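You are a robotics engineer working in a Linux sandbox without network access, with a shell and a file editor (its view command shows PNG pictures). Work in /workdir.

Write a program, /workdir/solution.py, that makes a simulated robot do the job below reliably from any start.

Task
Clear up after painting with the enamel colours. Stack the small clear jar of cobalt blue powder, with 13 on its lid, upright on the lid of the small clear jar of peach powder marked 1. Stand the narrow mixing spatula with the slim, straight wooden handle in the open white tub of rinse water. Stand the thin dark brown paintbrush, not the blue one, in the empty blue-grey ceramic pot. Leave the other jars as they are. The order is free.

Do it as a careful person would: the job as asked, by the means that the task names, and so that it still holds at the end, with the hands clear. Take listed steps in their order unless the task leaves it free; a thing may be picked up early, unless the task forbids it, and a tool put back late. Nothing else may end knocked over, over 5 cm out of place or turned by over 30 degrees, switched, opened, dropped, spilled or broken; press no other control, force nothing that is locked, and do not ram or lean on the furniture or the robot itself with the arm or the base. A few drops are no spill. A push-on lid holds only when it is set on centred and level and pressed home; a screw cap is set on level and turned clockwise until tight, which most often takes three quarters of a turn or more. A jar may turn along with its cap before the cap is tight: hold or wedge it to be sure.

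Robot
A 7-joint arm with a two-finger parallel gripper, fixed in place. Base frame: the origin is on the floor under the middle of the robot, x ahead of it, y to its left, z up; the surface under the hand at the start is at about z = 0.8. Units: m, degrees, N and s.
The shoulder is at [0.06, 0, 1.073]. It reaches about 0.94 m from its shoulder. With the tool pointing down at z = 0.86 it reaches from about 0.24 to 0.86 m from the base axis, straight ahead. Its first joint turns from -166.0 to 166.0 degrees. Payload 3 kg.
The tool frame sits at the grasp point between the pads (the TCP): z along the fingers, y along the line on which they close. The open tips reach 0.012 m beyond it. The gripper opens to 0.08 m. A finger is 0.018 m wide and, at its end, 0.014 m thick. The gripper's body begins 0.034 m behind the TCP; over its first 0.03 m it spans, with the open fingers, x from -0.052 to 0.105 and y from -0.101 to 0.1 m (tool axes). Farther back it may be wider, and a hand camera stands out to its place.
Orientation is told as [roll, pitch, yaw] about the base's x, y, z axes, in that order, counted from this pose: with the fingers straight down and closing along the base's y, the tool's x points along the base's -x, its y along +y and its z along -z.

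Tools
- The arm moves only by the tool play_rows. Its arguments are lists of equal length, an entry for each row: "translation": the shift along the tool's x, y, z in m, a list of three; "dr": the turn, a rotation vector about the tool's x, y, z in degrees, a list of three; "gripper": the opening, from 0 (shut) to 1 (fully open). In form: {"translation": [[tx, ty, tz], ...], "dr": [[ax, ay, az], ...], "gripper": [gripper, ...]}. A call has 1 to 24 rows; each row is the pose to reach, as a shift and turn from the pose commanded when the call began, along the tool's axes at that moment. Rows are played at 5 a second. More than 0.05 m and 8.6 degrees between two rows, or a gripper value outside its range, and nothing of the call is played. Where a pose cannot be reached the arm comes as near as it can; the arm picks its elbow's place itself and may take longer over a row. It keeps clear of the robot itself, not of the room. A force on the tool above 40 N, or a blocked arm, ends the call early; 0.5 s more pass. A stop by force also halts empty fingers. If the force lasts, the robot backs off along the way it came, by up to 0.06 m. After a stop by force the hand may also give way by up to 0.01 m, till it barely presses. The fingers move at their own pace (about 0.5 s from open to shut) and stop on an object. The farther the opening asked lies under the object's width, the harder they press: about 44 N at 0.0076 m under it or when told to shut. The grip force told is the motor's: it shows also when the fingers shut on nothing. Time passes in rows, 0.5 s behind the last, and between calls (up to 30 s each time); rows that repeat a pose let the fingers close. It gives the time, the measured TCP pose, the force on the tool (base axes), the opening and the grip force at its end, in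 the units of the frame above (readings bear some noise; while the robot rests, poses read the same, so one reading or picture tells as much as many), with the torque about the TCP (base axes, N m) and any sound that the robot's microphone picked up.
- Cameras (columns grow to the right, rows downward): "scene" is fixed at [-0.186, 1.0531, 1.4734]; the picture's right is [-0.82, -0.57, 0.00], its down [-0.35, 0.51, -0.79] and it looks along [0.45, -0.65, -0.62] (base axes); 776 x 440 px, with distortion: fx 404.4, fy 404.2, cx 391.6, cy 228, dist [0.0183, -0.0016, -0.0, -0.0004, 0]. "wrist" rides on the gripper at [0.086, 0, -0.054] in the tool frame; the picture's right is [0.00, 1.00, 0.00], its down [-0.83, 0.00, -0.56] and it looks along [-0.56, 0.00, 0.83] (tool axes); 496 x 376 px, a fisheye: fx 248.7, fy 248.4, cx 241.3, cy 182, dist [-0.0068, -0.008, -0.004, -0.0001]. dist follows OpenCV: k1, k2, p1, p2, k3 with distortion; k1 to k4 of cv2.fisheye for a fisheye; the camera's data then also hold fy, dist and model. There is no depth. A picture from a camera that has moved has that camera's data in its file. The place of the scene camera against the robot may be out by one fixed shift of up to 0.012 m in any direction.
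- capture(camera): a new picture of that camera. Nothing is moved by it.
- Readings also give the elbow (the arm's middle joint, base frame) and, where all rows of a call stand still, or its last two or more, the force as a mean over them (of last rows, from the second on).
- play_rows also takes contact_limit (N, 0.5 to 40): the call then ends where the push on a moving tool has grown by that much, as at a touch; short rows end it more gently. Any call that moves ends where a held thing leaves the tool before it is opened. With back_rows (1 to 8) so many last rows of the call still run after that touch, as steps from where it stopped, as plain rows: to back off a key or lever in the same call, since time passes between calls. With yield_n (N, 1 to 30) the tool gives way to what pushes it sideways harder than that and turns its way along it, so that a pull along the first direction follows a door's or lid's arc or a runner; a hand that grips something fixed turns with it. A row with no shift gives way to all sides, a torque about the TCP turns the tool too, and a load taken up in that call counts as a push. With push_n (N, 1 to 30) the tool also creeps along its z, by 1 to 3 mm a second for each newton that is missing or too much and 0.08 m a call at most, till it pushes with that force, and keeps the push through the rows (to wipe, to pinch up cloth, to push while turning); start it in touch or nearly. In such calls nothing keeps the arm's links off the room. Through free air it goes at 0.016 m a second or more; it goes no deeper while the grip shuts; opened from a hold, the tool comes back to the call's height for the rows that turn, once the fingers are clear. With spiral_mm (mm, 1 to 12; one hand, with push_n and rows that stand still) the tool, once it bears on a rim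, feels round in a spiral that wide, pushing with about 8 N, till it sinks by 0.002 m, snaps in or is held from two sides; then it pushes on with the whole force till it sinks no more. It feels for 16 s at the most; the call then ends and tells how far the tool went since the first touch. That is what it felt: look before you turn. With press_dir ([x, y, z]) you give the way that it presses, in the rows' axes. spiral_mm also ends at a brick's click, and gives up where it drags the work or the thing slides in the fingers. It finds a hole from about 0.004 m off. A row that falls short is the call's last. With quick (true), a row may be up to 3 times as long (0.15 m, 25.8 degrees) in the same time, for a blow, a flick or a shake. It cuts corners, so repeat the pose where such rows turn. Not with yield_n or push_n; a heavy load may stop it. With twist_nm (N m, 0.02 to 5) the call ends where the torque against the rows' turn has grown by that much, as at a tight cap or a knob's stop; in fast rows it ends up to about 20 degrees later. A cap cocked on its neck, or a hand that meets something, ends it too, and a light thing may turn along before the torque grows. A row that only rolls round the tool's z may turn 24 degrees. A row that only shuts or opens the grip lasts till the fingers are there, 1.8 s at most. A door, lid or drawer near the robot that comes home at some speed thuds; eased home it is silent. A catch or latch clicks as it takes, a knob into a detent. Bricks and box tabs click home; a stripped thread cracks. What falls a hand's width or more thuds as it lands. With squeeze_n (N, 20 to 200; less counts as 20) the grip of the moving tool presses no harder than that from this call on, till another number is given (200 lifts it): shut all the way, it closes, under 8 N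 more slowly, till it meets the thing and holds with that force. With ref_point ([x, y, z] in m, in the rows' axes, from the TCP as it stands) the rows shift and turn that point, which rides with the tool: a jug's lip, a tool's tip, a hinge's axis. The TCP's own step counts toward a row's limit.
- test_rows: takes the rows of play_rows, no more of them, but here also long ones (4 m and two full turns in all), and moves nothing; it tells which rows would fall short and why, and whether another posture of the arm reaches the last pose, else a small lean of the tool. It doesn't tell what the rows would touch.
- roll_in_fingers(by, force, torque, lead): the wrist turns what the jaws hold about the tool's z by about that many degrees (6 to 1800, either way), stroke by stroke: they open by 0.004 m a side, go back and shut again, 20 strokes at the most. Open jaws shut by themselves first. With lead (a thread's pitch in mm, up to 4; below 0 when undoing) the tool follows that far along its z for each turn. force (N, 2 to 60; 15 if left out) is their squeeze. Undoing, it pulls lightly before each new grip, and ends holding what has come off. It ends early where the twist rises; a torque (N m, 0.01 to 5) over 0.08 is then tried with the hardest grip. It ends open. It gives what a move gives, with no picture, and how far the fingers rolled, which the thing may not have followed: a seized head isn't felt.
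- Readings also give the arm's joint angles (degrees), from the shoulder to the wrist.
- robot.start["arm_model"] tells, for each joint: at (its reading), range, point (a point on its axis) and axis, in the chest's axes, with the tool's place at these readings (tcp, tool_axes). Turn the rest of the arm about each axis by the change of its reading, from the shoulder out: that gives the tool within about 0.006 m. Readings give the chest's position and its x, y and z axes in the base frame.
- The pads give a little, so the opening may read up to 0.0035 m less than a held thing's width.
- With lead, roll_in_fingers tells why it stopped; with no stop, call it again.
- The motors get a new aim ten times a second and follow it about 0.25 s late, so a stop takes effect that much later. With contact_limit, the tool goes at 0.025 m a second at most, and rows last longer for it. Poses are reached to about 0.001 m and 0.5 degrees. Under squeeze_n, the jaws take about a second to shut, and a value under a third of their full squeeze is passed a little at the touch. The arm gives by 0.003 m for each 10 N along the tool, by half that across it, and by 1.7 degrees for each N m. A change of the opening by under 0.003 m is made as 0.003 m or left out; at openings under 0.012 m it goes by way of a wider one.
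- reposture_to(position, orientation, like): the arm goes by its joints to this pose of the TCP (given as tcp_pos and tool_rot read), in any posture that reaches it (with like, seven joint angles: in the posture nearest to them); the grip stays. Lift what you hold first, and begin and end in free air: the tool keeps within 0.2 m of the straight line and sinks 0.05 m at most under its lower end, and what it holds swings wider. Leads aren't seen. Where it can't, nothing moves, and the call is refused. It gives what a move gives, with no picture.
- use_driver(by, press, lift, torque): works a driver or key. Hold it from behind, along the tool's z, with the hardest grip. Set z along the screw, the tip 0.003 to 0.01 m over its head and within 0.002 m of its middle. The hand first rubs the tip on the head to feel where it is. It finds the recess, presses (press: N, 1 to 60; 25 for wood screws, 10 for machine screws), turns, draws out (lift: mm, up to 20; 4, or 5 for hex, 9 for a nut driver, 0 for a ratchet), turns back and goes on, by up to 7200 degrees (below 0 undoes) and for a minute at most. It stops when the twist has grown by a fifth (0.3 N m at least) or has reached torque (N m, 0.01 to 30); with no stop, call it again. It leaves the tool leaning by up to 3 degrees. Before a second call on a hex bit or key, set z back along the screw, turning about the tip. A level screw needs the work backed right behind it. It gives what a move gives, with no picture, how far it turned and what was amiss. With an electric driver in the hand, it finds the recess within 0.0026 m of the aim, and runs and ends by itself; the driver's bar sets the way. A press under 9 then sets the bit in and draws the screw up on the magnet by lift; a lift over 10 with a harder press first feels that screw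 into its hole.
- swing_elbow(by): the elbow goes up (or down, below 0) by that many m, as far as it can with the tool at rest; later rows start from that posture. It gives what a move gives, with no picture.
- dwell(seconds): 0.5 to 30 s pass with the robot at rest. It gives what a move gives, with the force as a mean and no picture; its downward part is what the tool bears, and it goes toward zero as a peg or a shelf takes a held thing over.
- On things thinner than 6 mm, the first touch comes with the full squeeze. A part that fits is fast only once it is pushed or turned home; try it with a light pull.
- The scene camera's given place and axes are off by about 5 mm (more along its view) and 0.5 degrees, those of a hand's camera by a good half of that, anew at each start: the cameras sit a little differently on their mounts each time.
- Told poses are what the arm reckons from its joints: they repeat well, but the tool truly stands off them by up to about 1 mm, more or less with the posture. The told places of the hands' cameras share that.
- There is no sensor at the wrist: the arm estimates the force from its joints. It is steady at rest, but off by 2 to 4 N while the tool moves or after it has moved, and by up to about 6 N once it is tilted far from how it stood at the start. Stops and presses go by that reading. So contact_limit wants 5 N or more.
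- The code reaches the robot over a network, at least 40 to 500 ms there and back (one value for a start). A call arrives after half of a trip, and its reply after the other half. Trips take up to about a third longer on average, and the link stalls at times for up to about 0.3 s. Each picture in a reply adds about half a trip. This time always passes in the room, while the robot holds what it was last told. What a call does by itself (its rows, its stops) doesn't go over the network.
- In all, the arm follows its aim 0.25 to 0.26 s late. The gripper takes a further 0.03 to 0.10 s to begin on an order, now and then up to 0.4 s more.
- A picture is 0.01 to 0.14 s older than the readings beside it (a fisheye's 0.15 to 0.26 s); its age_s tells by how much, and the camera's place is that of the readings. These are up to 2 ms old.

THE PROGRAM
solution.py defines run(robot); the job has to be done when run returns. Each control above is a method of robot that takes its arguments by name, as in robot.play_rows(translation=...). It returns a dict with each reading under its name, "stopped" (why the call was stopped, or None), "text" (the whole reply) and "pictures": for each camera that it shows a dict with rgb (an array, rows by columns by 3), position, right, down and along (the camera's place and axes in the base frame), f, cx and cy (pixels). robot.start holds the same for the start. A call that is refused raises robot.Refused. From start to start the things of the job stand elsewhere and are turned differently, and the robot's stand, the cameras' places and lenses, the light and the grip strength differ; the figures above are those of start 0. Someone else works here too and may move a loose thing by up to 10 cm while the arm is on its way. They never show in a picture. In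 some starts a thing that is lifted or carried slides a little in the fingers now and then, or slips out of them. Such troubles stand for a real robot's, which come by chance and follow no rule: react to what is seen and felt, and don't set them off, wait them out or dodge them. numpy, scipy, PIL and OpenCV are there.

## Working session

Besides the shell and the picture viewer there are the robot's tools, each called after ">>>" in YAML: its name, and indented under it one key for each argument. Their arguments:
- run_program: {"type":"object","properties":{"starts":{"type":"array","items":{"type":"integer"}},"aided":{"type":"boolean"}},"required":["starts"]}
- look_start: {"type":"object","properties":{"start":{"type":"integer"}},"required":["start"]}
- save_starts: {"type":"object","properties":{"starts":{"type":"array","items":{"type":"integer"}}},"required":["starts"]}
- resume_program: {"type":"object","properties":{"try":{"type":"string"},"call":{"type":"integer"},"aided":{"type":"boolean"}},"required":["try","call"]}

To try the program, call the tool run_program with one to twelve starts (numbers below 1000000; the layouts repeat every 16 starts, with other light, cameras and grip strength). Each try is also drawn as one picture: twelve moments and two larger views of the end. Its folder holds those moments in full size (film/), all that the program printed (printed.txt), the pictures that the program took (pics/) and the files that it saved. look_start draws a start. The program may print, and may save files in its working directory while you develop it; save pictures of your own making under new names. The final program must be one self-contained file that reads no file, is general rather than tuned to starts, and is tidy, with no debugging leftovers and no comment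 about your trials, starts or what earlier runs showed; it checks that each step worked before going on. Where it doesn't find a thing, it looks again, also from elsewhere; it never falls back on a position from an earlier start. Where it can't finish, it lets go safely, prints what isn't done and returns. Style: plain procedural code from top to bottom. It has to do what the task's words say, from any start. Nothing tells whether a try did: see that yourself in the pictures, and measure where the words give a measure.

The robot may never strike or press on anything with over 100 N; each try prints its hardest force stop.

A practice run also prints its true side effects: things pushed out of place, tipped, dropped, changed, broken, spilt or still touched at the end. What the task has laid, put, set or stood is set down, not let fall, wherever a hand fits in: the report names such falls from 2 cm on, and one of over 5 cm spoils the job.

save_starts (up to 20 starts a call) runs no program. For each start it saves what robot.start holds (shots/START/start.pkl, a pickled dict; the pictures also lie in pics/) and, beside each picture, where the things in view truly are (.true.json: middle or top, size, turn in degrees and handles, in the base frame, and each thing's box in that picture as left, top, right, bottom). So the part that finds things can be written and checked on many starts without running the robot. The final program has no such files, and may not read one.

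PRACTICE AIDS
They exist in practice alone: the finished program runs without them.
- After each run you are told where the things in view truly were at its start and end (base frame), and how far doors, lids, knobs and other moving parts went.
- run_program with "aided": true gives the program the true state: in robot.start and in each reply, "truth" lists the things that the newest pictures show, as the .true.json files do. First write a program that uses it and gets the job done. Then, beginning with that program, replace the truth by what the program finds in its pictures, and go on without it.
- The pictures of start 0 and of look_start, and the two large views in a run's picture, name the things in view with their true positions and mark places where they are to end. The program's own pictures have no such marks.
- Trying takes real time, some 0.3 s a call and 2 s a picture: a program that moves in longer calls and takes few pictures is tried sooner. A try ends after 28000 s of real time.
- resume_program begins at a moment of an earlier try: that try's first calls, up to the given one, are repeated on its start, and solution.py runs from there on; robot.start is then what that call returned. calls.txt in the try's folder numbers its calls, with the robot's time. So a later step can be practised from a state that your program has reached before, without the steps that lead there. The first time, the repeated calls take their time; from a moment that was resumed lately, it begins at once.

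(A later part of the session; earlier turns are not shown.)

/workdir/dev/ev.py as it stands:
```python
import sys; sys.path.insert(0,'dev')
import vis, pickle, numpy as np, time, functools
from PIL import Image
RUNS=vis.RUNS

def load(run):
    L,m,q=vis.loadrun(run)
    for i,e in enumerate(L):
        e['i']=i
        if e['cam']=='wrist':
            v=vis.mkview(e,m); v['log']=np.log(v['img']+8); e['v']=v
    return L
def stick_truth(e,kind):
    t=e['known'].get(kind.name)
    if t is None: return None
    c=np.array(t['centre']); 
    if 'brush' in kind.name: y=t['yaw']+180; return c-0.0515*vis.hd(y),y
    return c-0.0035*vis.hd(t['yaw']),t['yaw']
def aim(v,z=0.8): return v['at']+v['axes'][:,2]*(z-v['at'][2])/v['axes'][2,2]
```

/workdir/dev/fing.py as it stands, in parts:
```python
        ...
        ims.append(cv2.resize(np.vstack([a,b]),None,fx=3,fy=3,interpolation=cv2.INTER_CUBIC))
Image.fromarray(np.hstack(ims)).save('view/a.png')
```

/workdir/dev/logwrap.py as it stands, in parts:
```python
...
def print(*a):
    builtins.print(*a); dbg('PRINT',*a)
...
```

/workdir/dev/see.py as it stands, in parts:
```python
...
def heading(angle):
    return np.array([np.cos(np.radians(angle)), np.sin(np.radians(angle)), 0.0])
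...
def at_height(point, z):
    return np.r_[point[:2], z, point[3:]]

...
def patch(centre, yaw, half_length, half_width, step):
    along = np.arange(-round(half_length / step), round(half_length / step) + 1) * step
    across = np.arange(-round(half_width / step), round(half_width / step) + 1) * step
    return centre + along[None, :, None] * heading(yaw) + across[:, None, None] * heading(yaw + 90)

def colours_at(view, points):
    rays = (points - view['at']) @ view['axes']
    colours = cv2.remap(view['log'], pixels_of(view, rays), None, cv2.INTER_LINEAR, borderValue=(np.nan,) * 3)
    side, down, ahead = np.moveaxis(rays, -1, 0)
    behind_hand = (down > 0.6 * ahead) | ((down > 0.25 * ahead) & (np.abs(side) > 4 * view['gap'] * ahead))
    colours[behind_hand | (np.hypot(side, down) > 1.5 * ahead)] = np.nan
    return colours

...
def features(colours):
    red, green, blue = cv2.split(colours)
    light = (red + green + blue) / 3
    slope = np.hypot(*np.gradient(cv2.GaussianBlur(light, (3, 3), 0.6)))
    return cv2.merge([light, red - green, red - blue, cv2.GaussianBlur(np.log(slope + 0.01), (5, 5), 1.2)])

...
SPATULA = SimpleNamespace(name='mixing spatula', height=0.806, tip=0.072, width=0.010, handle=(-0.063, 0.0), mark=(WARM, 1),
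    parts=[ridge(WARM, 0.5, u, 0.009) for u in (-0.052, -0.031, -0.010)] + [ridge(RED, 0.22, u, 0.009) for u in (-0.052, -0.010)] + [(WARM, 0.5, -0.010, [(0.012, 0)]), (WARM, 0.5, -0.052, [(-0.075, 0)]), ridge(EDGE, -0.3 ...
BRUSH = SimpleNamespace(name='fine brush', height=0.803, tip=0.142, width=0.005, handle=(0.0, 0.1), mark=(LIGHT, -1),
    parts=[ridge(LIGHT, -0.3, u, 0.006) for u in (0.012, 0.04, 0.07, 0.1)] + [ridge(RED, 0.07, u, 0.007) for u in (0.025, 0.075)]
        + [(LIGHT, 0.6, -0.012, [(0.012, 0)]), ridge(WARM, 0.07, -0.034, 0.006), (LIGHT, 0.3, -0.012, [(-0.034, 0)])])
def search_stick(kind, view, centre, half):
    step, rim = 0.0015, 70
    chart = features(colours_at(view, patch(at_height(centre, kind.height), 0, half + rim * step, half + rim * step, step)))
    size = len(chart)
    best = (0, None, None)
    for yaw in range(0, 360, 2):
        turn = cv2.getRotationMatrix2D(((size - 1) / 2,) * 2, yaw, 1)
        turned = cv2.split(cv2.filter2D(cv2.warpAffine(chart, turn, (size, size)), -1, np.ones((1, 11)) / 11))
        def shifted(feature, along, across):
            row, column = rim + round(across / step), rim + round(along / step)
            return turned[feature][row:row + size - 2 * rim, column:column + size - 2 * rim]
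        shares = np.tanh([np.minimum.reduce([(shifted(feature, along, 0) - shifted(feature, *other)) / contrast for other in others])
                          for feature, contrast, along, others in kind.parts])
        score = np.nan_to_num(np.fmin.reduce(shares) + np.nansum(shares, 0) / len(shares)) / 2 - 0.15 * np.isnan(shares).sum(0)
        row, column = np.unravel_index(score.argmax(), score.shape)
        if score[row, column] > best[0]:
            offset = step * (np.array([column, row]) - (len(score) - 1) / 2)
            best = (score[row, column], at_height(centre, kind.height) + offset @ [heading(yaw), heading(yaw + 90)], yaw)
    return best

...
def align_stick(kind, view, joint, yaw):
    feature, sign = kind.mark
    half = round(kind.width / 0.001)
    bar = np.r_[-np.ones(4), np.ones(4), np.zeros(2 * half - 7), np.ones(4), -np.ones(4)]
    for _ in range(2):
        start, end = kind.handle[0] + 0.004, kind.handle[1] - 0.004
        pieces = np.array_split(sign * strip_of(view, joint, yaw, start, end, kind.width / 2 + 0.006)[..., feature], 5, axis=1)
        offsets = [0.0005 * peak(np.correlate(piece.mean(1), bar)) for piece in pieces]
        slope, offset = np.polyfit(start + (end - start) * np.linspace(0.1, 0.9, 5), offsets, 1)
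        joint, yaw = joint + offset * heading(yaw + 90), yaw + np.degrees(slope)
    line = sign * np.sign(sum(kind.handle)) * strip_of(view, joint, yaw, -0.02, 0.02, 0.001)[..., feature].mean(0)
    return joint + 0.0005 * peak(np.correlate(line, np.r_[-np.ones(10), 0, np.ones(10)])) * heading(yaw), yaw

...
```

```bash
cd /workdir; python - <<'E'
s=open('dev/see.py').read()
s=s.replace("slope = np.hypot(*np.gradient(cv2.GaussianBlur(light, (3, 3), 0.6)))","slope = np.hypot(*np.gradient(cv2.GaussianBlur(colours, (3, 3), 0.6), axis=(0, 1))).max(-1)")
s=s.replace("np.ones((1, 11)) / 11))","np.outer([1, 2, 1], np.ones(11)) / 44))")
s=s.replace("kind.width / 2 + 0.006)","kind.width / 2 + 0.009)")
open('dev/see.py','w').write(s)
E
timeout 570 python dev/t.py
```

```text
32 mixi T0.78 F0.52 |0.72 1.8,-0.2,-0.3 b1.7/-0.1 |0.72 2.6,0.6,-0.3 b1.0/0.1 |0.82 1.9,0.7,-0.5 b1.6/-0.0 |0.62 1.4,-1.1,0.0 b1.8/-0.0 |0.77 2.0,-0.0,-0.2 b0.9/0.0 
32 fine T0.73 F0.34 |0.82 0.5,2.4,-0.3 |0.66 0.5,0.8,-0.2 |0.79 14.6,3.8,-3.5 
38 mixi T0.80 F0.47 |0.51 1.6,-0.4,0.2 b0.9/0.0 |0.79 2.0,0.8,0.4 b1.1/-0.1 |0.82 1.7,0.6,0.1 b0.7/-0.0 
38 fine T0.76 F0.36 |0.86 0.5,0.9,-0.1 |0.60 1.3,-0.1,0.2 |0.77 17.4,2.9,-2.7 
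42 mixi T0.82 F0.55 |0.83 -0.6,-0.0,-0.2 b0.7/-0.1 |0.85 -0.4,-1.1,-0.1 b0.9/-0.0 |0.86 1.1,-0.6,-0.4 b0.9/-0.0 
42 fine T0.70 F0.31 |0.86 -0.7,0.8,-0.0 |0.67 -0.0,0.1,0.1 |0.89 0.7,0.4,-0.1 
33 mixi T0.83 F0.48 |0.84 -0.0,-0.8,-0.1 b1.5/0.1 |0.83 1.3,-0.6,-0.1 b1.9/0.0 |0.86 1.3,0.6,-0.3 b1.7/-0.1 
33 fine T0.70 F0.31 |0.77 0.2,1.4,-0.1 |0.72 0.2,0.3,0.1 |0.74 12.4,3.6,-3.1 
34 mixi T0.79 F0.58 |0.33 0.8,1.4,-0.3 b1.1/-0.3 |0.71 0.1,1.3,-0.3 b1.3/-2.1 |0.78 -0.2,1.2,-0.4 b1.2/-2.1 |0.78 0.5,1.5,0.3 b1.5/-0.2 
34 fine T0.70 F0.36 |0.88 -1.4,-0.5,-0.4 |0.87 0.4,-1.3,-0.1 |0.83 -1.1,-0.4,-0.1 
35 mixi T0.80 F0.44 |0.81 1.5,1.0,0.0 b1.3/0.0 |0.83 0.7,1.3,-0.0 b1.7/-0.0 |0.84 1.5,0.6,-0.1 b1.7/0.0 |0.84 1.2,0.8,0.3 b1.7/-0.1 
35 fine T0.80 F0.41 |0.80 -0.8,2.9,-1.6 |0.72 -0.7,-0.1,0.1 |0.89 -0.4,0.1,0.1 
36 mixi T0.81 F0.52 |0.81 2.8,0.8,0.2 b1.6/-0.1 |0.84 2.1,1.4,0.4 b1.6/0.0 |0.83 2.5,0.4,0.5 b1.5/-0.0 
36 fine T0.83 F0.46 |0.81 0.7,2.0,0.0 |0.56 1.6,0.7,0.3 |0.81 13.9,4.7,-3.1 |0.84 0.8,1.5,-0.0 |0.83 1.6,0.7,-0.0 |0.72 12.1,4.3,-3.0 
37 mixi T0.82 F0.49 |0.83 0.8,1.5,-0.4 b0.7/-0.2 |0.85 0.2,0.6,-0.5 b0.6/-0.1 |0.86 2.0,0.5,-0.5 b0.7/-0.0 
37 fine T0.64 F0.44 |0.82 0.4,1.7,-0.2 |0.70 0.8,0.4,0.0 |0.83 1.2,0.7,-0.1 
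39 mixi T0.81 F0.55 |0.82 1.4,0.8,-0.3 b0.4/0.0 |0.84 -0.3,0.7,0.0 b0.4/-0.1 |0.85 2.7,-0.2,-0.3 b0.6/0.0 |0.84 2.4,-0.5,0.3 b1.3/-0.0 
39 fine T0.74 F0.43 |0.84 1.2,2.1,-0.3 |0.62 2.0,0.6,-0.1 |0.73 1.8,0.6,-0.2 
40 mixi T0.79 F0.55 |0.61 1.8,-1.1,0.1 b1.5/-0.1 |0.84 2.9,0.2,-0.0 b1.0/-0.1 |0.82 2.2,0.7,-0.0 b1.2/0.0 |0.80 2.0,0.6,-0.6 b1.1/-0.0 
40 fine T0.00 F0.34 |0.80 1.2,1.7,-0.2 |0.81 0.9,0.1,0.2 |0.75 2.5,-0.1,0.3 |0.80 1.2,2.4,0.0 |0.74 1.6,0.7,0.4 |0.71 3.0,0.6,0.2 
41 mixi T0.83 F0.56 |0.62 2.2,-0.7,-0.2 b2.6/0.0 |0.69 2.1,0.2,0.0 b1.4/-0.0 |0.84 1.6,0.6,0.2 b2.1/0.0 |0.72 1.4,0.0,-0.3 b2.3/0.1 |0.66 1.7,0.8,-0.6 b1.4/0.0 |0.83
41 fine T0.86 F0.44 |0.86 0.1,0.7,-0.1 |0.73 1.0,-0.3,0.2 |0.87 1.5,0.6,-0.1 
43 mixi T0.79 F0.58 |0.56 0.6,-3.0,0.2 b2.1/-0.0 |0.51 2.3,-2.7,0.4 b1.7/0.1 |0.80 2.3,-0.6,0.3 b2.2/-0.0 
43 fine T0.64 F0.32 |0.87 1.4,3.9,0.0 |0.63 0.8,2.0,0.5 |0.82 12.6,4.3,-2.7 
44 mixi T0.83 F0.55 |0.81 2.0,-1.1,0.0 b1.3/-0.0 |0.76 2.7,-1.0,-0.0 b0.4/-0.0 |0.86 3.1,0.1,0.0 b1.1/0.0 
44 fine T0.73 F0.41 |0.84 -1.0,2.1,-1.3 |0.72 0.1,-0.2,-0.0 |0.78 14.6,3.6,-3.2 
45 mixi T0.81 F0.58 |0.85 1.8,0.2,0.2 b0.5/-0.1 |0.84 1.2,-0.1,0.0 b1.0/-0.2 |0.87 2.5,-0.5,-0.1 b2.4/-0.3 
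45 fine T0.73 F0.38 |0.85 1.3,0.2,0.0 |0.75 2.0,1.2,-0.5 |0.82 1.9,2.2,-2.0 
46 mixi T0.79 F0.56 |0.53 2.2,-1.4,-0.1 b1.7/-0.1 |0.73 2.9,-0.2,-0.3 b1.0/-0.0 |0.85 1.8,0.2,-0.3 b1.3/-0.0 |0.54 2.5,-1.0,-0.6 b1.5/-0.1 |0.74 2.9,1.0,-0.7 b1.1/-0
46 fine T0.79 F0.36 |0.80 -0.7,3.5,-1.7 |0.71 0.4,0.1,-0.1 |0.83 1.3,1.2,-0.4 
```

```bash
cd /workdir; cat > dev/t2.py <<'E'
from ev import *
from see import *
np.set_printoptions(precision=2,suppress=True,linewidth=200)
ims=[]
for run,kind,tag,k in [('007_start32',BRUSH,'fine brush hover',0),('008_start36',BRUSH,'fine brush hover',0),('008_start46',BRUSH,'fine brush far',0),('008_start43',BRUSH,'fine brush far',0),('008_start34',SPATULA,'mixing spatula far',0),('008_start43',SPATULA,'mixing spatula far',0),('007_start38',SPATULA,'mixing spatula far',0),('008_start40',BRUSH,'survey',6),('008_start40',BRUSH,'survey',8)]:
    L=load(run); e=[e for e in L if e['tag']==tag][k]; v=e['v']; p,y=stick_truth([e for e in L if e['tag']=='survey'][-1] if tag=='survey' else e,kind)
    s,q,yaw=search_stick(kind,v,p+0.02,0.12); print(run,s,(q-p)@heading(y)*1000,(q-p)@heading(y+90)*1000,yaw-y)
    st=colours_at(v,patch(at_height(p,kind.height),y,0.15,0.015,0.00025)); ims.append(np.nan_to_num(np.exp(st)-8))
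    if 'hover' in tag: print(np.round(st[30:90:2,700:740].mean((1,2)),2))
im=np.vstack(ims); Image.fromarray(np.clip(im*1.3,0,255).astype(np.uint8)).save('view/a.png')
E
timeout 300 python dev/t2.py
```

```text
007_start32 0.7874733209609985 2.1592095615959144 1.798529786597926 0.0
[4.69 4.69 4.68 4.67 4.67 4.66 4.66 4.65 4.6  4.53 4.42 4.39 4.44 4.56 4.69 4.6  4.49 4.3  4.12 3.95 3.96 4.02 4.28 4.48 4.58 4.64 4.67 4.69 4.7  4.7 ]
008_start36 0.8072570562362671 5.2433838200446035 1.5433616140869608 1.0
[4.72 4.72 4.71 4.71 4.69 4.67 4.67 4.67 4.67 4.6  4.51 4.4  4.32 4.34 4.42 4.59 4.59 4.51 4.39 4.26 4.14 4.07 4.07 4.21 4.43 4.53 4.61 4.64 4.67 4.7 ]
008_start46 0.7965296506881714 -3.2371239206173836 0.6494405909611438 2.0
008_start43 0.8728089332580566 2.7068717964434583 2.357923811704787 2.0
008_start34 0.33052724599838257 5.500000000000005 2.0000000000000018 360.0
008_start43 0.5554561614990234 1.452197556802853 -0.4886225590979995 363.0
007_start38 0.5130647420883179 -58.814681993420635 0.8470948269626878 179.0
008_start40 0.3369540572166443 -3.2371239206173836 0.6494405909611438 2.0
008_start40 0.3138822019100189 81.14954137544682 1.534601403838277 178.0
```

View /workdir/view/a.png

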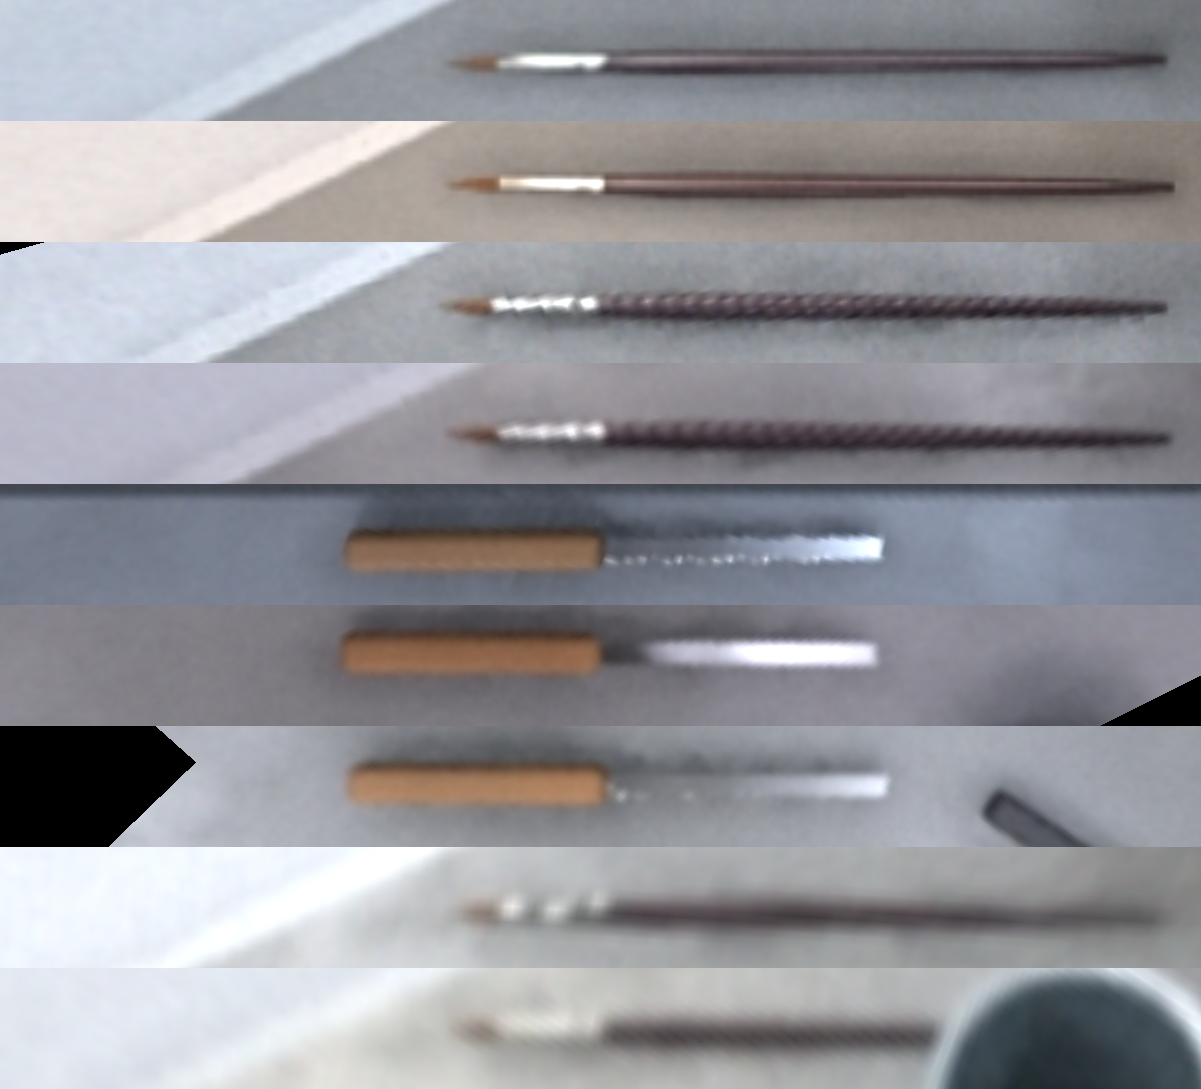

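```bash
cd /workdir && ls -la . dev runs && cat dev/exp1.py
```

```text
.:
total 48
drwxr-xr-x  8 agent agent  4096 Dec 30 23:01 .
drwxr-xr-x 22 root  root   4096 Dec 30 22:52 ..
drwxr-xr-x  2 agent agent  4096 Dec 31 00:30 dev
drwxr-xr-x  2 agent agent  4096 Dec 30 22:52 pics
drwxr-xr-x 30 agent agent  4096 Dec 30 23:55 runs
drwxr-xr-x 18 agent agent  4096 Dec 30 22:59 shots
-rw-r--r--  1 agent agent 15627 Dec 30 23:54 solution.py
drwxr-xr-x  3 agent agent  4096 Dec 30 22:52 start0
drwxr-xr-x  2 agent agent  4096 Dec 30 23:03 view

dev:
total 120
drwxr-xr-x 2 agent agent  4096 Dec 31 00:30 .
drwxr-xr-x 8 agent agent  4096 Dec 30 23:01 ..
-rw-r--r-- 1 agent agent  1731 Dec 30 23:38 ba.pkl
-rw-r--r-- 1 agent agent  2844 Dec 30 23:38 ba.py
-rw-r--r-- 1 agent agent   751 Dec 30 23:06 cam.py
-rw-r--r-- 1 agent agent   637 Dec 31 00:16 ev.py
-rw-r--r-- 1 agent agent 12800 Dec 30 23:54 exp1.py
-rw-r--r-- 1 agent agent   611 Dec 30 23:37 fing.py
-rw-r--r-- 1 agent agent  6171 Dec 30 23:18 head.py
-rw-r--r-- 1 agent agent  2676 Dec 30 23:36 kin.py
-rw-r--r-- 1 agent agent  1340 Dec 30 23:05 lib.py
-rw-r--r-- 1 agent agent  2827 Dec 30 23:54 logwrap.py
-rw-r--r-- 1 agent agent   534 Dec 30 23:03 mont.py
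-rw-r--r-- 1 agent agent  8570 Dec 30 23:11 proto.py
-rw-r--r-- 1 agent agent  5791 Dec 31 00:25 see.py
-rw-r--r-- 1 agent agent   741 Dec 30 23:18 show.py
-rw-r--r-- 1 agent agent   894 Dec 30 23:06 side.py
-rw-r--r-- 1 agent agent   556 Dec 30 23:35 stk.py
-rw-r--r-- 1 agent agent   878 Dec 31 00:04 summ.py
-rw-r--r-- 1 agent agent  1360 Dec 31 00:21 t.py
-rw-r--r-- 1 agent agent  1050 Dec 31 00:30 t2.py
-rw-r--r-- 1 agent agent   778 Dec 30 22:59 tab.py
-rw-r--r-- 1 agent agent  3109 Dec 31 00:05 vis.py

runs:
total 120
drwxr-xr-x 30 agent agent 4096 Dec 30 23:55 .
drwxr-xr-x  8 agent agent 4096 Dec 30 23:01 ..
drwxr-xr-x  4 agent agent 4096 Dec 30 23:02 002_start5
drwxr-xr-x  4 agent agent 4096 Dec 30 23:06 003_start5
drwxr-xr-x  4 agent agent 4096 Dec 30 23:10 004_start2
drwxr-xr-x  4 agent agent 4096 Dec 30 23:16 005_start16
drwxr-xr-x  4 agent agent 4096 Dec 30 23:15 005_start19
drwxr-xr-x  4 agent agent 4096 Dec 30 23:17 005_start21
drwxr-xr-x  4 agent agent 4096 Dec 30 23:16 005_start22
drwxr-xr-x  4 agent agent 4096 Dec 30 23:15 005_start23
drwxr-xr-x  4 agent agent 4096 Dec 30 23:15 005_start24
drwxr-xr-x  4 agent agent 4096 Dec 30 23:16 005_start25
drwxr-xr-x  4 agent agent 4096 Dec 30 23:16 005_start27
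drwxr-xr-x  4 agent agent 4096 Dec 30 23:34 006_start21
drwxr-xr-x  4 agent agent 4096 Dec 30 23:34 006_start22
drwxr-xr-x  4 agent agent 4096 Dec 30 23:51 007_start32
drwxr-xr-x  4 agent agent 4096 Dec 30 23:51 007_start38
drwxr-xr-x  4 agent agent 4096 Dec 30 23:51 007_start42
drwxr-xr-x  4 agent agent 4096 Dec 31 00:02 008_start33
drwxr-xr-x  4 agent agent 4096 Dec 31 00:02 008_start34
drwxr-xr-x  4 agent agent 4096 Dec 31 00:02 008_start35
drwxr-xr-x  4 agent agent 4096 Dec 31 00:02 008_start36
drwxr-xr-x  4 agent agent 4096 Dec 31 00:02 008_start37
drwxr-xr-x  4 agent agent 4096 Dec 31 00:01 008_start39
drwxr-xr-x  4 agent agent 4096 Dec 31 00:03 008_start40
drwxr-xr-x  4 agent agent 4096 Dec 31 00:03 008_start41
drwxr-xr-x  4 agent agent 4096 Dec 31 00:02 008_start43
drwxr-xr-x  4 agent agent 4096 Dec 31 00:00 008_start44
drwxr-xr-x  4 agent agent 4096 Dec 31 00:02 008_start45
drwxr-xr-x  4 agent agent 4096 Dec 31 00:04 008_start46
import itertools
from types import SimpleNamespace
import cv2
import numpy as np
from scipy.spatial.transform import Rotation

UP = np.array([0.0, 0.0, 1.0])
TOOL_DOWN = np.diag([-1.0, 1.0, -1.0])
SHOULDER = np.array([0.06, 0.0, 1.073])
TABLE = 0.8
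CRUISE = 0.94
HIGH = 1.05
CAMERA_AT = np.array([0.086, 0.0, -0.0543])
CAMERA_AXES = np.array([[0, 1, 0], [-0.8268, 0, -0.5625], [-0.5625, 0, 0.8268]]).T
HAND_BOXES = [((-0.020, 0.020), (-0.101, 0.101), (-0.050, -0.034)),
              ((-0.026, 0.026), (-0.103, 0.103), (-0.080, -0.050)),
              ((-0.031, 0.031), (-0.103, 0.103), (-0.125, -0.080)),
              ((-0.052, -0.028), (-0.018, 0.018), (-0.080, -0.042)),
              ((0.074, 0.110), (-0.014, 0.014), (-0.083, -0.047)),
              ((-0.010, 0.010), (-0.045, 0.045), (-0.034, -0.010))]
HAND = np.vstack([list(itertools.product(*[np.linspace(a, b, int((b - a) / 0.015) + 2) for a, b in box])) for box in HAND_BOXES])

TUB = SimpleNamespace(name='rinse water tub', radius=0.034, top=0.888, floor=0.802)
POT = SimpleNamespace(name='brush pot', radius=0.030, top=0.885, floor=0.805)
SPATULA = SimpleNamespace(name='mixing spatula', length=0.135, width=0.010, grips=(0.108, 0.116, 0.101, 0.124), holder=TUB, flip=0)
BRUSH = SimpleNamespace(name='fine brush', length=0.182, width=0.006, grips=(0.126, 0.136, 0.116, 0.146, 0.106), holder=POT, flip=180)


def heading(angle):
    return np.array([np.cos(np.radians(angle)), np.sin(np.radians(angle)), 0.0])
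def bearing(vector):
    return np.degrees(np.arctan2(vector[1], vector[0]))
def azimuth(point):
    return bearing(point[:3] - SHOULDER)
def at_height(point, z):
    return np.r_[point[:2], z, point[3:]]
def axes_of(yaw, tilt):
    return Rotation.from_euler('ZY', [yaw, tilt], degrees=True).as_matrix() @ TOOL_DOWN
def make_pose(point, yaw, tilt):
    ahead = azimuth(point)
    return np.r_[point, ahead + (yaw - ahead + 135) % 360 - 135, tilt]
def reachable(pose):
    along = axes_of(*pose[3:])[:, 2]
    flange = pose[:3] - 0.207 * along - SHOULDER
    return np.hypot(flange @ along, np.linalg.norm(np.cross(flange, along)) - 0.088) < 0.70
def within_reach(pose):
    while not reachable(pose):
        pose = pose - np.r_[0.01 * heading(azimuth(pose)), 0, 0]
    return pose
def clearance(job, pose, ignore=None):
    points = pose[:3] + HAND @ axes_of(*pose[3:]).T
    room = 0.05
    for name, (top, radius) in job.tall.items():
        if name == ignore: continue
        beside = np.linalg.norm(points[:, :2] - top[:2], axis=1) - radius
        room = min(room, np.maximum(beside, points[:, 2] - top[2]).min())
    return room

def take_reading(job, reply, commanded=None):
    job.point = np.array(reply['tcp_pos'])
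    job.axes = Rotation.from_euler('xyz', reply['tool_rot'], degrees=True).as_matrix() @ TOOL_DOWN
    job.gap = reply['finger_gap']
    if commanded is not None:
        job.pose, job.pose_axes = commanded, axes_of(*commanded[3:])
        return
    yaw = job.pose[3] + (bearing(job.axes[:, 1]) - 90 - job.pose[3] + 180) % 360 - 180
    job.pose = np.r_[job.point, yaw, np.degrees(np.arctan2(job.axes[2, 0], -job.axes[2, 2]))]
    job.pose_axes = job.axes

def move(job, goal, opening=None, pace=0.03, **limits):
    start = job.pose
    way = np.r_[goal, start[len(goal):]] - start
    job.opening = job.opening if opening is None else opening
    count = int(max(np.linalg.norm(way[:3]) / pace, np.linalg.norm(way[3:]) / 7)) + 1
    poses = [start + way * (i + 1) / count for i in range(count)]
    for first in range(0, count, 23):
        rows = poses[first:first + 23]
        rows.append(rows[-1])
        reply = job.robot.play_rows(
            translation=[(job.pose_axes.T @ (row - job.pose)[:3]).tolist() for row in rows],
            dr=[Rotation.from_matrix(job.pose_axes.T @ axes_of(*row[3:])).as_rotvec(degrees=True).tolist() for row in rows],
            gripper=[job.opening / 0.08] * len(rows), **limits)
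        if reply['stopped'] or 'out of reach' in reply['text']:
            take_reading(job, reply)
            return False
        take_reading(job, reply, rows[-1])
        dbg('       err', np.round((job.point - job.pose[:3]) * 1000, 1))
    return True

def rise(job, z):
    if job.pose[2] < min(z, CRUISE):
        move(job, at_height(job.pose, min(z, CRUISE)))
    if job.pose[2] < z - 0.005:
        move(job, within_reach(at_height(job.pose, z)))

def travel(job, pose):
    rise(job, HIGH)
    above = within_reach(at_height(pose, max(pose[2], HIGH)))
    ahead = azimuth(above)
    orientation = Rotation.from_matrix(axes_of(*pose[3:]) @ TOOL_DOWN).as_euler('xyz', degrees=True)
    posture = [ahead, 25, 0, 85, 0, 70, np.clip(ahead - pose[3], -200, 110)]
    try:
        take_reading(job, job.robot.reposture_to(position=above[:3].tolist(), orientation=orientation.tolist(), like=[float(a) for a in posture]), above)
    except job.robot.Refused:
        return False
    return move(job, pose)

def look(job, tag=''):
    job.robot.capture(camera='wrist'); _LOG[-1]['tag']=tag

def view_pose(target, distance, turn):
    yaw = azimuth(target) + turn
    for tilt in range(20, -41, -5):
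        axes = axes_of(yaw, tilt)
        pose = make_pose(target - axes @ (distance * CAMERA_AXES[:, 2] + CAMERA_AT), yaw, tilt)
        pose[2] = max(pose[2], 0.9)
        if reachable(pose):
            break
    return within_reach(pose)

def inspect_(job, target, distance, tag, turns=(-30, 30)):
    for i, turn in enumerate(turns):
        pose = view_pose(target, distance, turn)
        while clearance(job, pose) < 0.02: pose[2] += 0.01
        (move if i else travel)(job, pose)
        look(job, tag)

def truth_stick(kind):
    t = _T[kind.name]; yaw = t['yaw'] + kind.flip
    return np.array(t['centre']) + heading(yaw) * kind.length / 2, yaw

def plan_grip(job, kind, tip, yaw):
    plans = []
    for (rank, reach), skew, tilt in itertools.product(enumerate(kind.grips), range(-40, 41, 8), (15, 25)):
        point = tip - reach * heading(yaw); point[2] = tip[2] + 0.012
        pose = make_pose(point, yaw + 180 + skew, tilt)
        cost = 0.2 * rank + abs(skew) / 8 + (tilt > 15) * 1.5 + 1000 * max(0.010 - clearance(job, pose), 0) + 100 * (not reachable(at_height(pose, pose[2] + 0.05)))
        plans.append((cost, reach, skew, pose))
    cost, reach, skew, pose = min(plans, key=lambda plan: plan[0])
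    dbg('PLAN', cost, reach, skew, pose, clearance(job, pose))
    return pose, reach, 0.007 + kind.width + 0.022 * np.tan(np.radians(abs(skew)))

def stand(job, kind):
    n = kind.name; h = kind.holder
    top = at_height(np.array(_T[h.name]['centre']), h.top)
    inspect_(job, top, 0.2, h.name)
    tip, yaw = truth_stick(kind)
    inspect_(job, np.array(_T[n]['centre']), 0.24, n + ' far')
    first = True
    for _ in range(4):
        tip, yaw = truth_stick(kind)
        pose, reach, opening = plan_grip(job, kind, tip, yaw)
        (travel if first else move)(job, within_reach(at_height(pose, CRUISE))); first = False
        look(job, n + ' hover')
        move(job, at_height(pose, pose[2] + 0.04), opening, pace=0.02); look(job, n + ' low')
        if np.linalg.norm(truth_stick(kind)[0] - tip) < 0.003: break
        rise(job, CRUISE)
    move(job, at_height(pose, pose[2] + 0.006), pace=0.005, contact_limit=8)
    move(job, at_height(pose, pose[2] - 0.004), pace=0.0015, contact_limit=6)
    move(job, job.pose[:3] + 0.0005 * UP); look(job, n + ' around')
    move(job, job.pose, 0, squeeze_n=200); move(job, job.pose); look(job, n + ' shut')
    grip_tilt = job.pose[4]
    tip = job.axes.T @ (at_height(job.pose[:3] - reach * heading(job.pose[3]), tip[2]) - job.pose[:3])
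    move(job, job.pose[:3] + 0.025 * UP, pace=0.008); look(job, n + ' lifted')
    if job.gap < 0.002: move(job, job.pose, 0.08); return False
    move(job, within_reach(at_height(job.pose, CRUISE)), pace=0.02); look(job, n + ' lifted2')
    if job.gap < 0.002: move(job, job.pose, 0.08); return False
    yaw = azimuth(top) + 60; tilt = grip_tilt - 75; out = heading(yaw)
    def tip_at(point, tilt): return make_pose(point - axes_of(yaw, tilt) @ tip, yaw, tilt)
    move(job, make_pose(at_height(top - 0.03 * out, 1.0), yaw, 0), pace=0.025); look(job, n + ' carried')
    if job.gap < 0.002: move(job, job.pose, 0.08); return False
    top = at_height(np.array(_T[h.name]['centre']), h.top)
    move(job, tip_at(top + 0.025 * UP - 0.005 * out, tilt), pace=0.02); look(job, n + ' over')
    if job.gap < 0.002: move(job, job.pose, 0.08); return False
    move(job, tip_at(top - 0.04 * UP - 0.008 * out, tilt), pace=0.005, contact_limit=6); look(job, n + ' in')
    move(job, tip_at(at_height(top, h.floor + 0.02) - 0.012 * out, tilt), pace=0.005, contact_limit=6)
    move(job, tip_at(at_height(top, h.floor - 0.012) - 0.012 * out, tilt), pace=0.002, contact_limit=6); look(job, n + ' bottom')
    dbg('TIP', job.pose[:3] + job.axes @ tip - at_height(top, h.floor))
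    move(job, job.pose[:3] + 0.001 * UP)
    move(job, job.pose, 0.04); look(job, n + ' open')
    move(job, job.pose[:3] - 0.05 * job.axes[:, 2] + 0.02 * UP, pace=0.02); look(job, n + ' back')
    move(job, np.r_[at_height(job.pose[:3], HIGH), yaw, -20], 0.08)
    job.tall[n] = (at_height(top, h.floor + 0.9 * kind.length), 0.06)
    inspect_(job, top, 0.26, n + ' done')
    return True

def stack(job):
    J = 'cobalt blue powder jar'; P = 'peach powder jar'
    mid = at_height((np.array(_T[J]['centre']) + _T[P]['centre']) / 2, 0.82)
    inspect_(job, mid, 0.2, 'jars far')
    inspect_(job, at_height(np.array(_T[P]['centre']), 0.82), 0.14, '1')
    inspect_(job, at_height(np.array(_T[J]['centre']), 0.82), 0.14, '13')
    away = _T[J]['yaw'] + 136.5
    for i in range(3):
        c = np.array(_T[J]['centre'])
        poses = [make_pose(at_height(c + 0.0025 * heading(away), 0.8155), away + a, 0) for a in (0, 180)]
        pose = max(poses, key=lambda p: min(clearance(job, p), 0.02) - 1e-5 * abs(p[3] - azimuth(p) - 45))
        dbg('JARPLAN', pose, clearance(job, pose))
        (move if i else travel)(job, at_height(pose, 0.91)); look(job, '13 hover')
        move(job, at_height(pose, 0.845), 0.048, pace=0.02); look(job, '13 low')
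        if np.linalg.norm(np.array(_T[J]['centre']) - c) < 0.002: break
        rise(job, 0.91)
    move(job, pose, pace=0.004, contact_limit=6)
    move(job, job.pose, 0, squeeze_n=25); move(job, job.pose); move(job, job.pose); look(job, '13 shut')
    held = job.axes.T @ (at_height(c, 0.8) - job.pose[:3]); held[1] = 0
    move(job, job.pose[:3] + 0.028 * UP, pace=0.006); look(job, '13 lifted')
    if job.gap < 0.03: move(job, job.pose, 0.08); return False
    lid = at_height(np.array(_T[P]['centre']), 0.82)
    poses = [make_pose(lid - axes_of(job.pose[3] + a, 0) @ held, job.pose[3] + a, 0) for a in range(-180, 180, 5)]
    pose = max(poses, key=lambda p: min(clearance(job, p), 0.02) - 2e-5 * abs(p[3] - job.pose[3]))
    over = at_height(pose, pose[2] + 0.008)
    path = min(clearance(job, job.pose + (over - job.pose) * f) for f in np.linspace(0, 1, 20))
    dbg('PUTPLAN', pose, clearance(job, pose), path)
    if path < min(0.01, clearance(job, pose) - 0.001):
        move(job, at_height(job.pose, 0.865), pace=0.008); move(job, at_height(pose, 0.865), pace=0.012); look(job, '13 high')
    move(job, over, pace=0.01); look(job, '13 over')
    if job.gap < 0.03: move(job, job.pose, 0.08); return False
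    move(job, at_height(pose, pose[2] - 0.006), pace=0.0015, contact_limit=6); look(job, '13 down')
    move(job, job.pose, 0.044); move(job, job.pose[:3] - 0.002 * UP, pace=0.001, contact_limit=6); move(job, job.pose, 0.054); look(job, '13 open')
    move(job, job.pose[:3] + 0.03 * UP, pace=0.006); look(job, '13 up')
    move(job, job.pose[:3] + 0.04 * UP, 0.08)
    job.tall['stack'] = (at_height(lid, 0.84), 0.019)
    inspect_(job, at_height(lid, 0.84), 0.14, 'stack')
    return True

def run(robot):
    job = SimpleNamespace(robot=robot, opening=0.08, tall={}, pose=np.zeros(5))
    take_reading(job, robot.start)
    scene = robot.start['pictures']['scene']
    aim = azimuth(scene['position'] + scene['along'] * (TABLE - scene['position'][2]) / scene['along'][2])
    aim = np.clip(aim, -45, 45) 
    aims = aim + np.arange(-60, 61, 15)
    for i, a in enumerate(aims):
        radius, z, tilt = (0.47, 1.12, 20) if i % 2 else (0.60, 1.10, 0)
        travel(job, make_pose(at_height(SHOULDER + radius * heading(a), z), a, tilt)); look(job, 'survey')
    for h in (TUB, POT): job.tall[h.name] = (at_height(np.array(_T[h.name]['centre']), h.top), h.radius)
    for step in (lambda: stand(job, SPATULA), lambda: stack(job), lambda: stand(job, BRUSH)):
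        for attempt in range(3):
            if step(): break
            dbg('FAILED'); rise(job, CRUISE); look(job, 'lost'); job.robot.capture(camera='scene')
```

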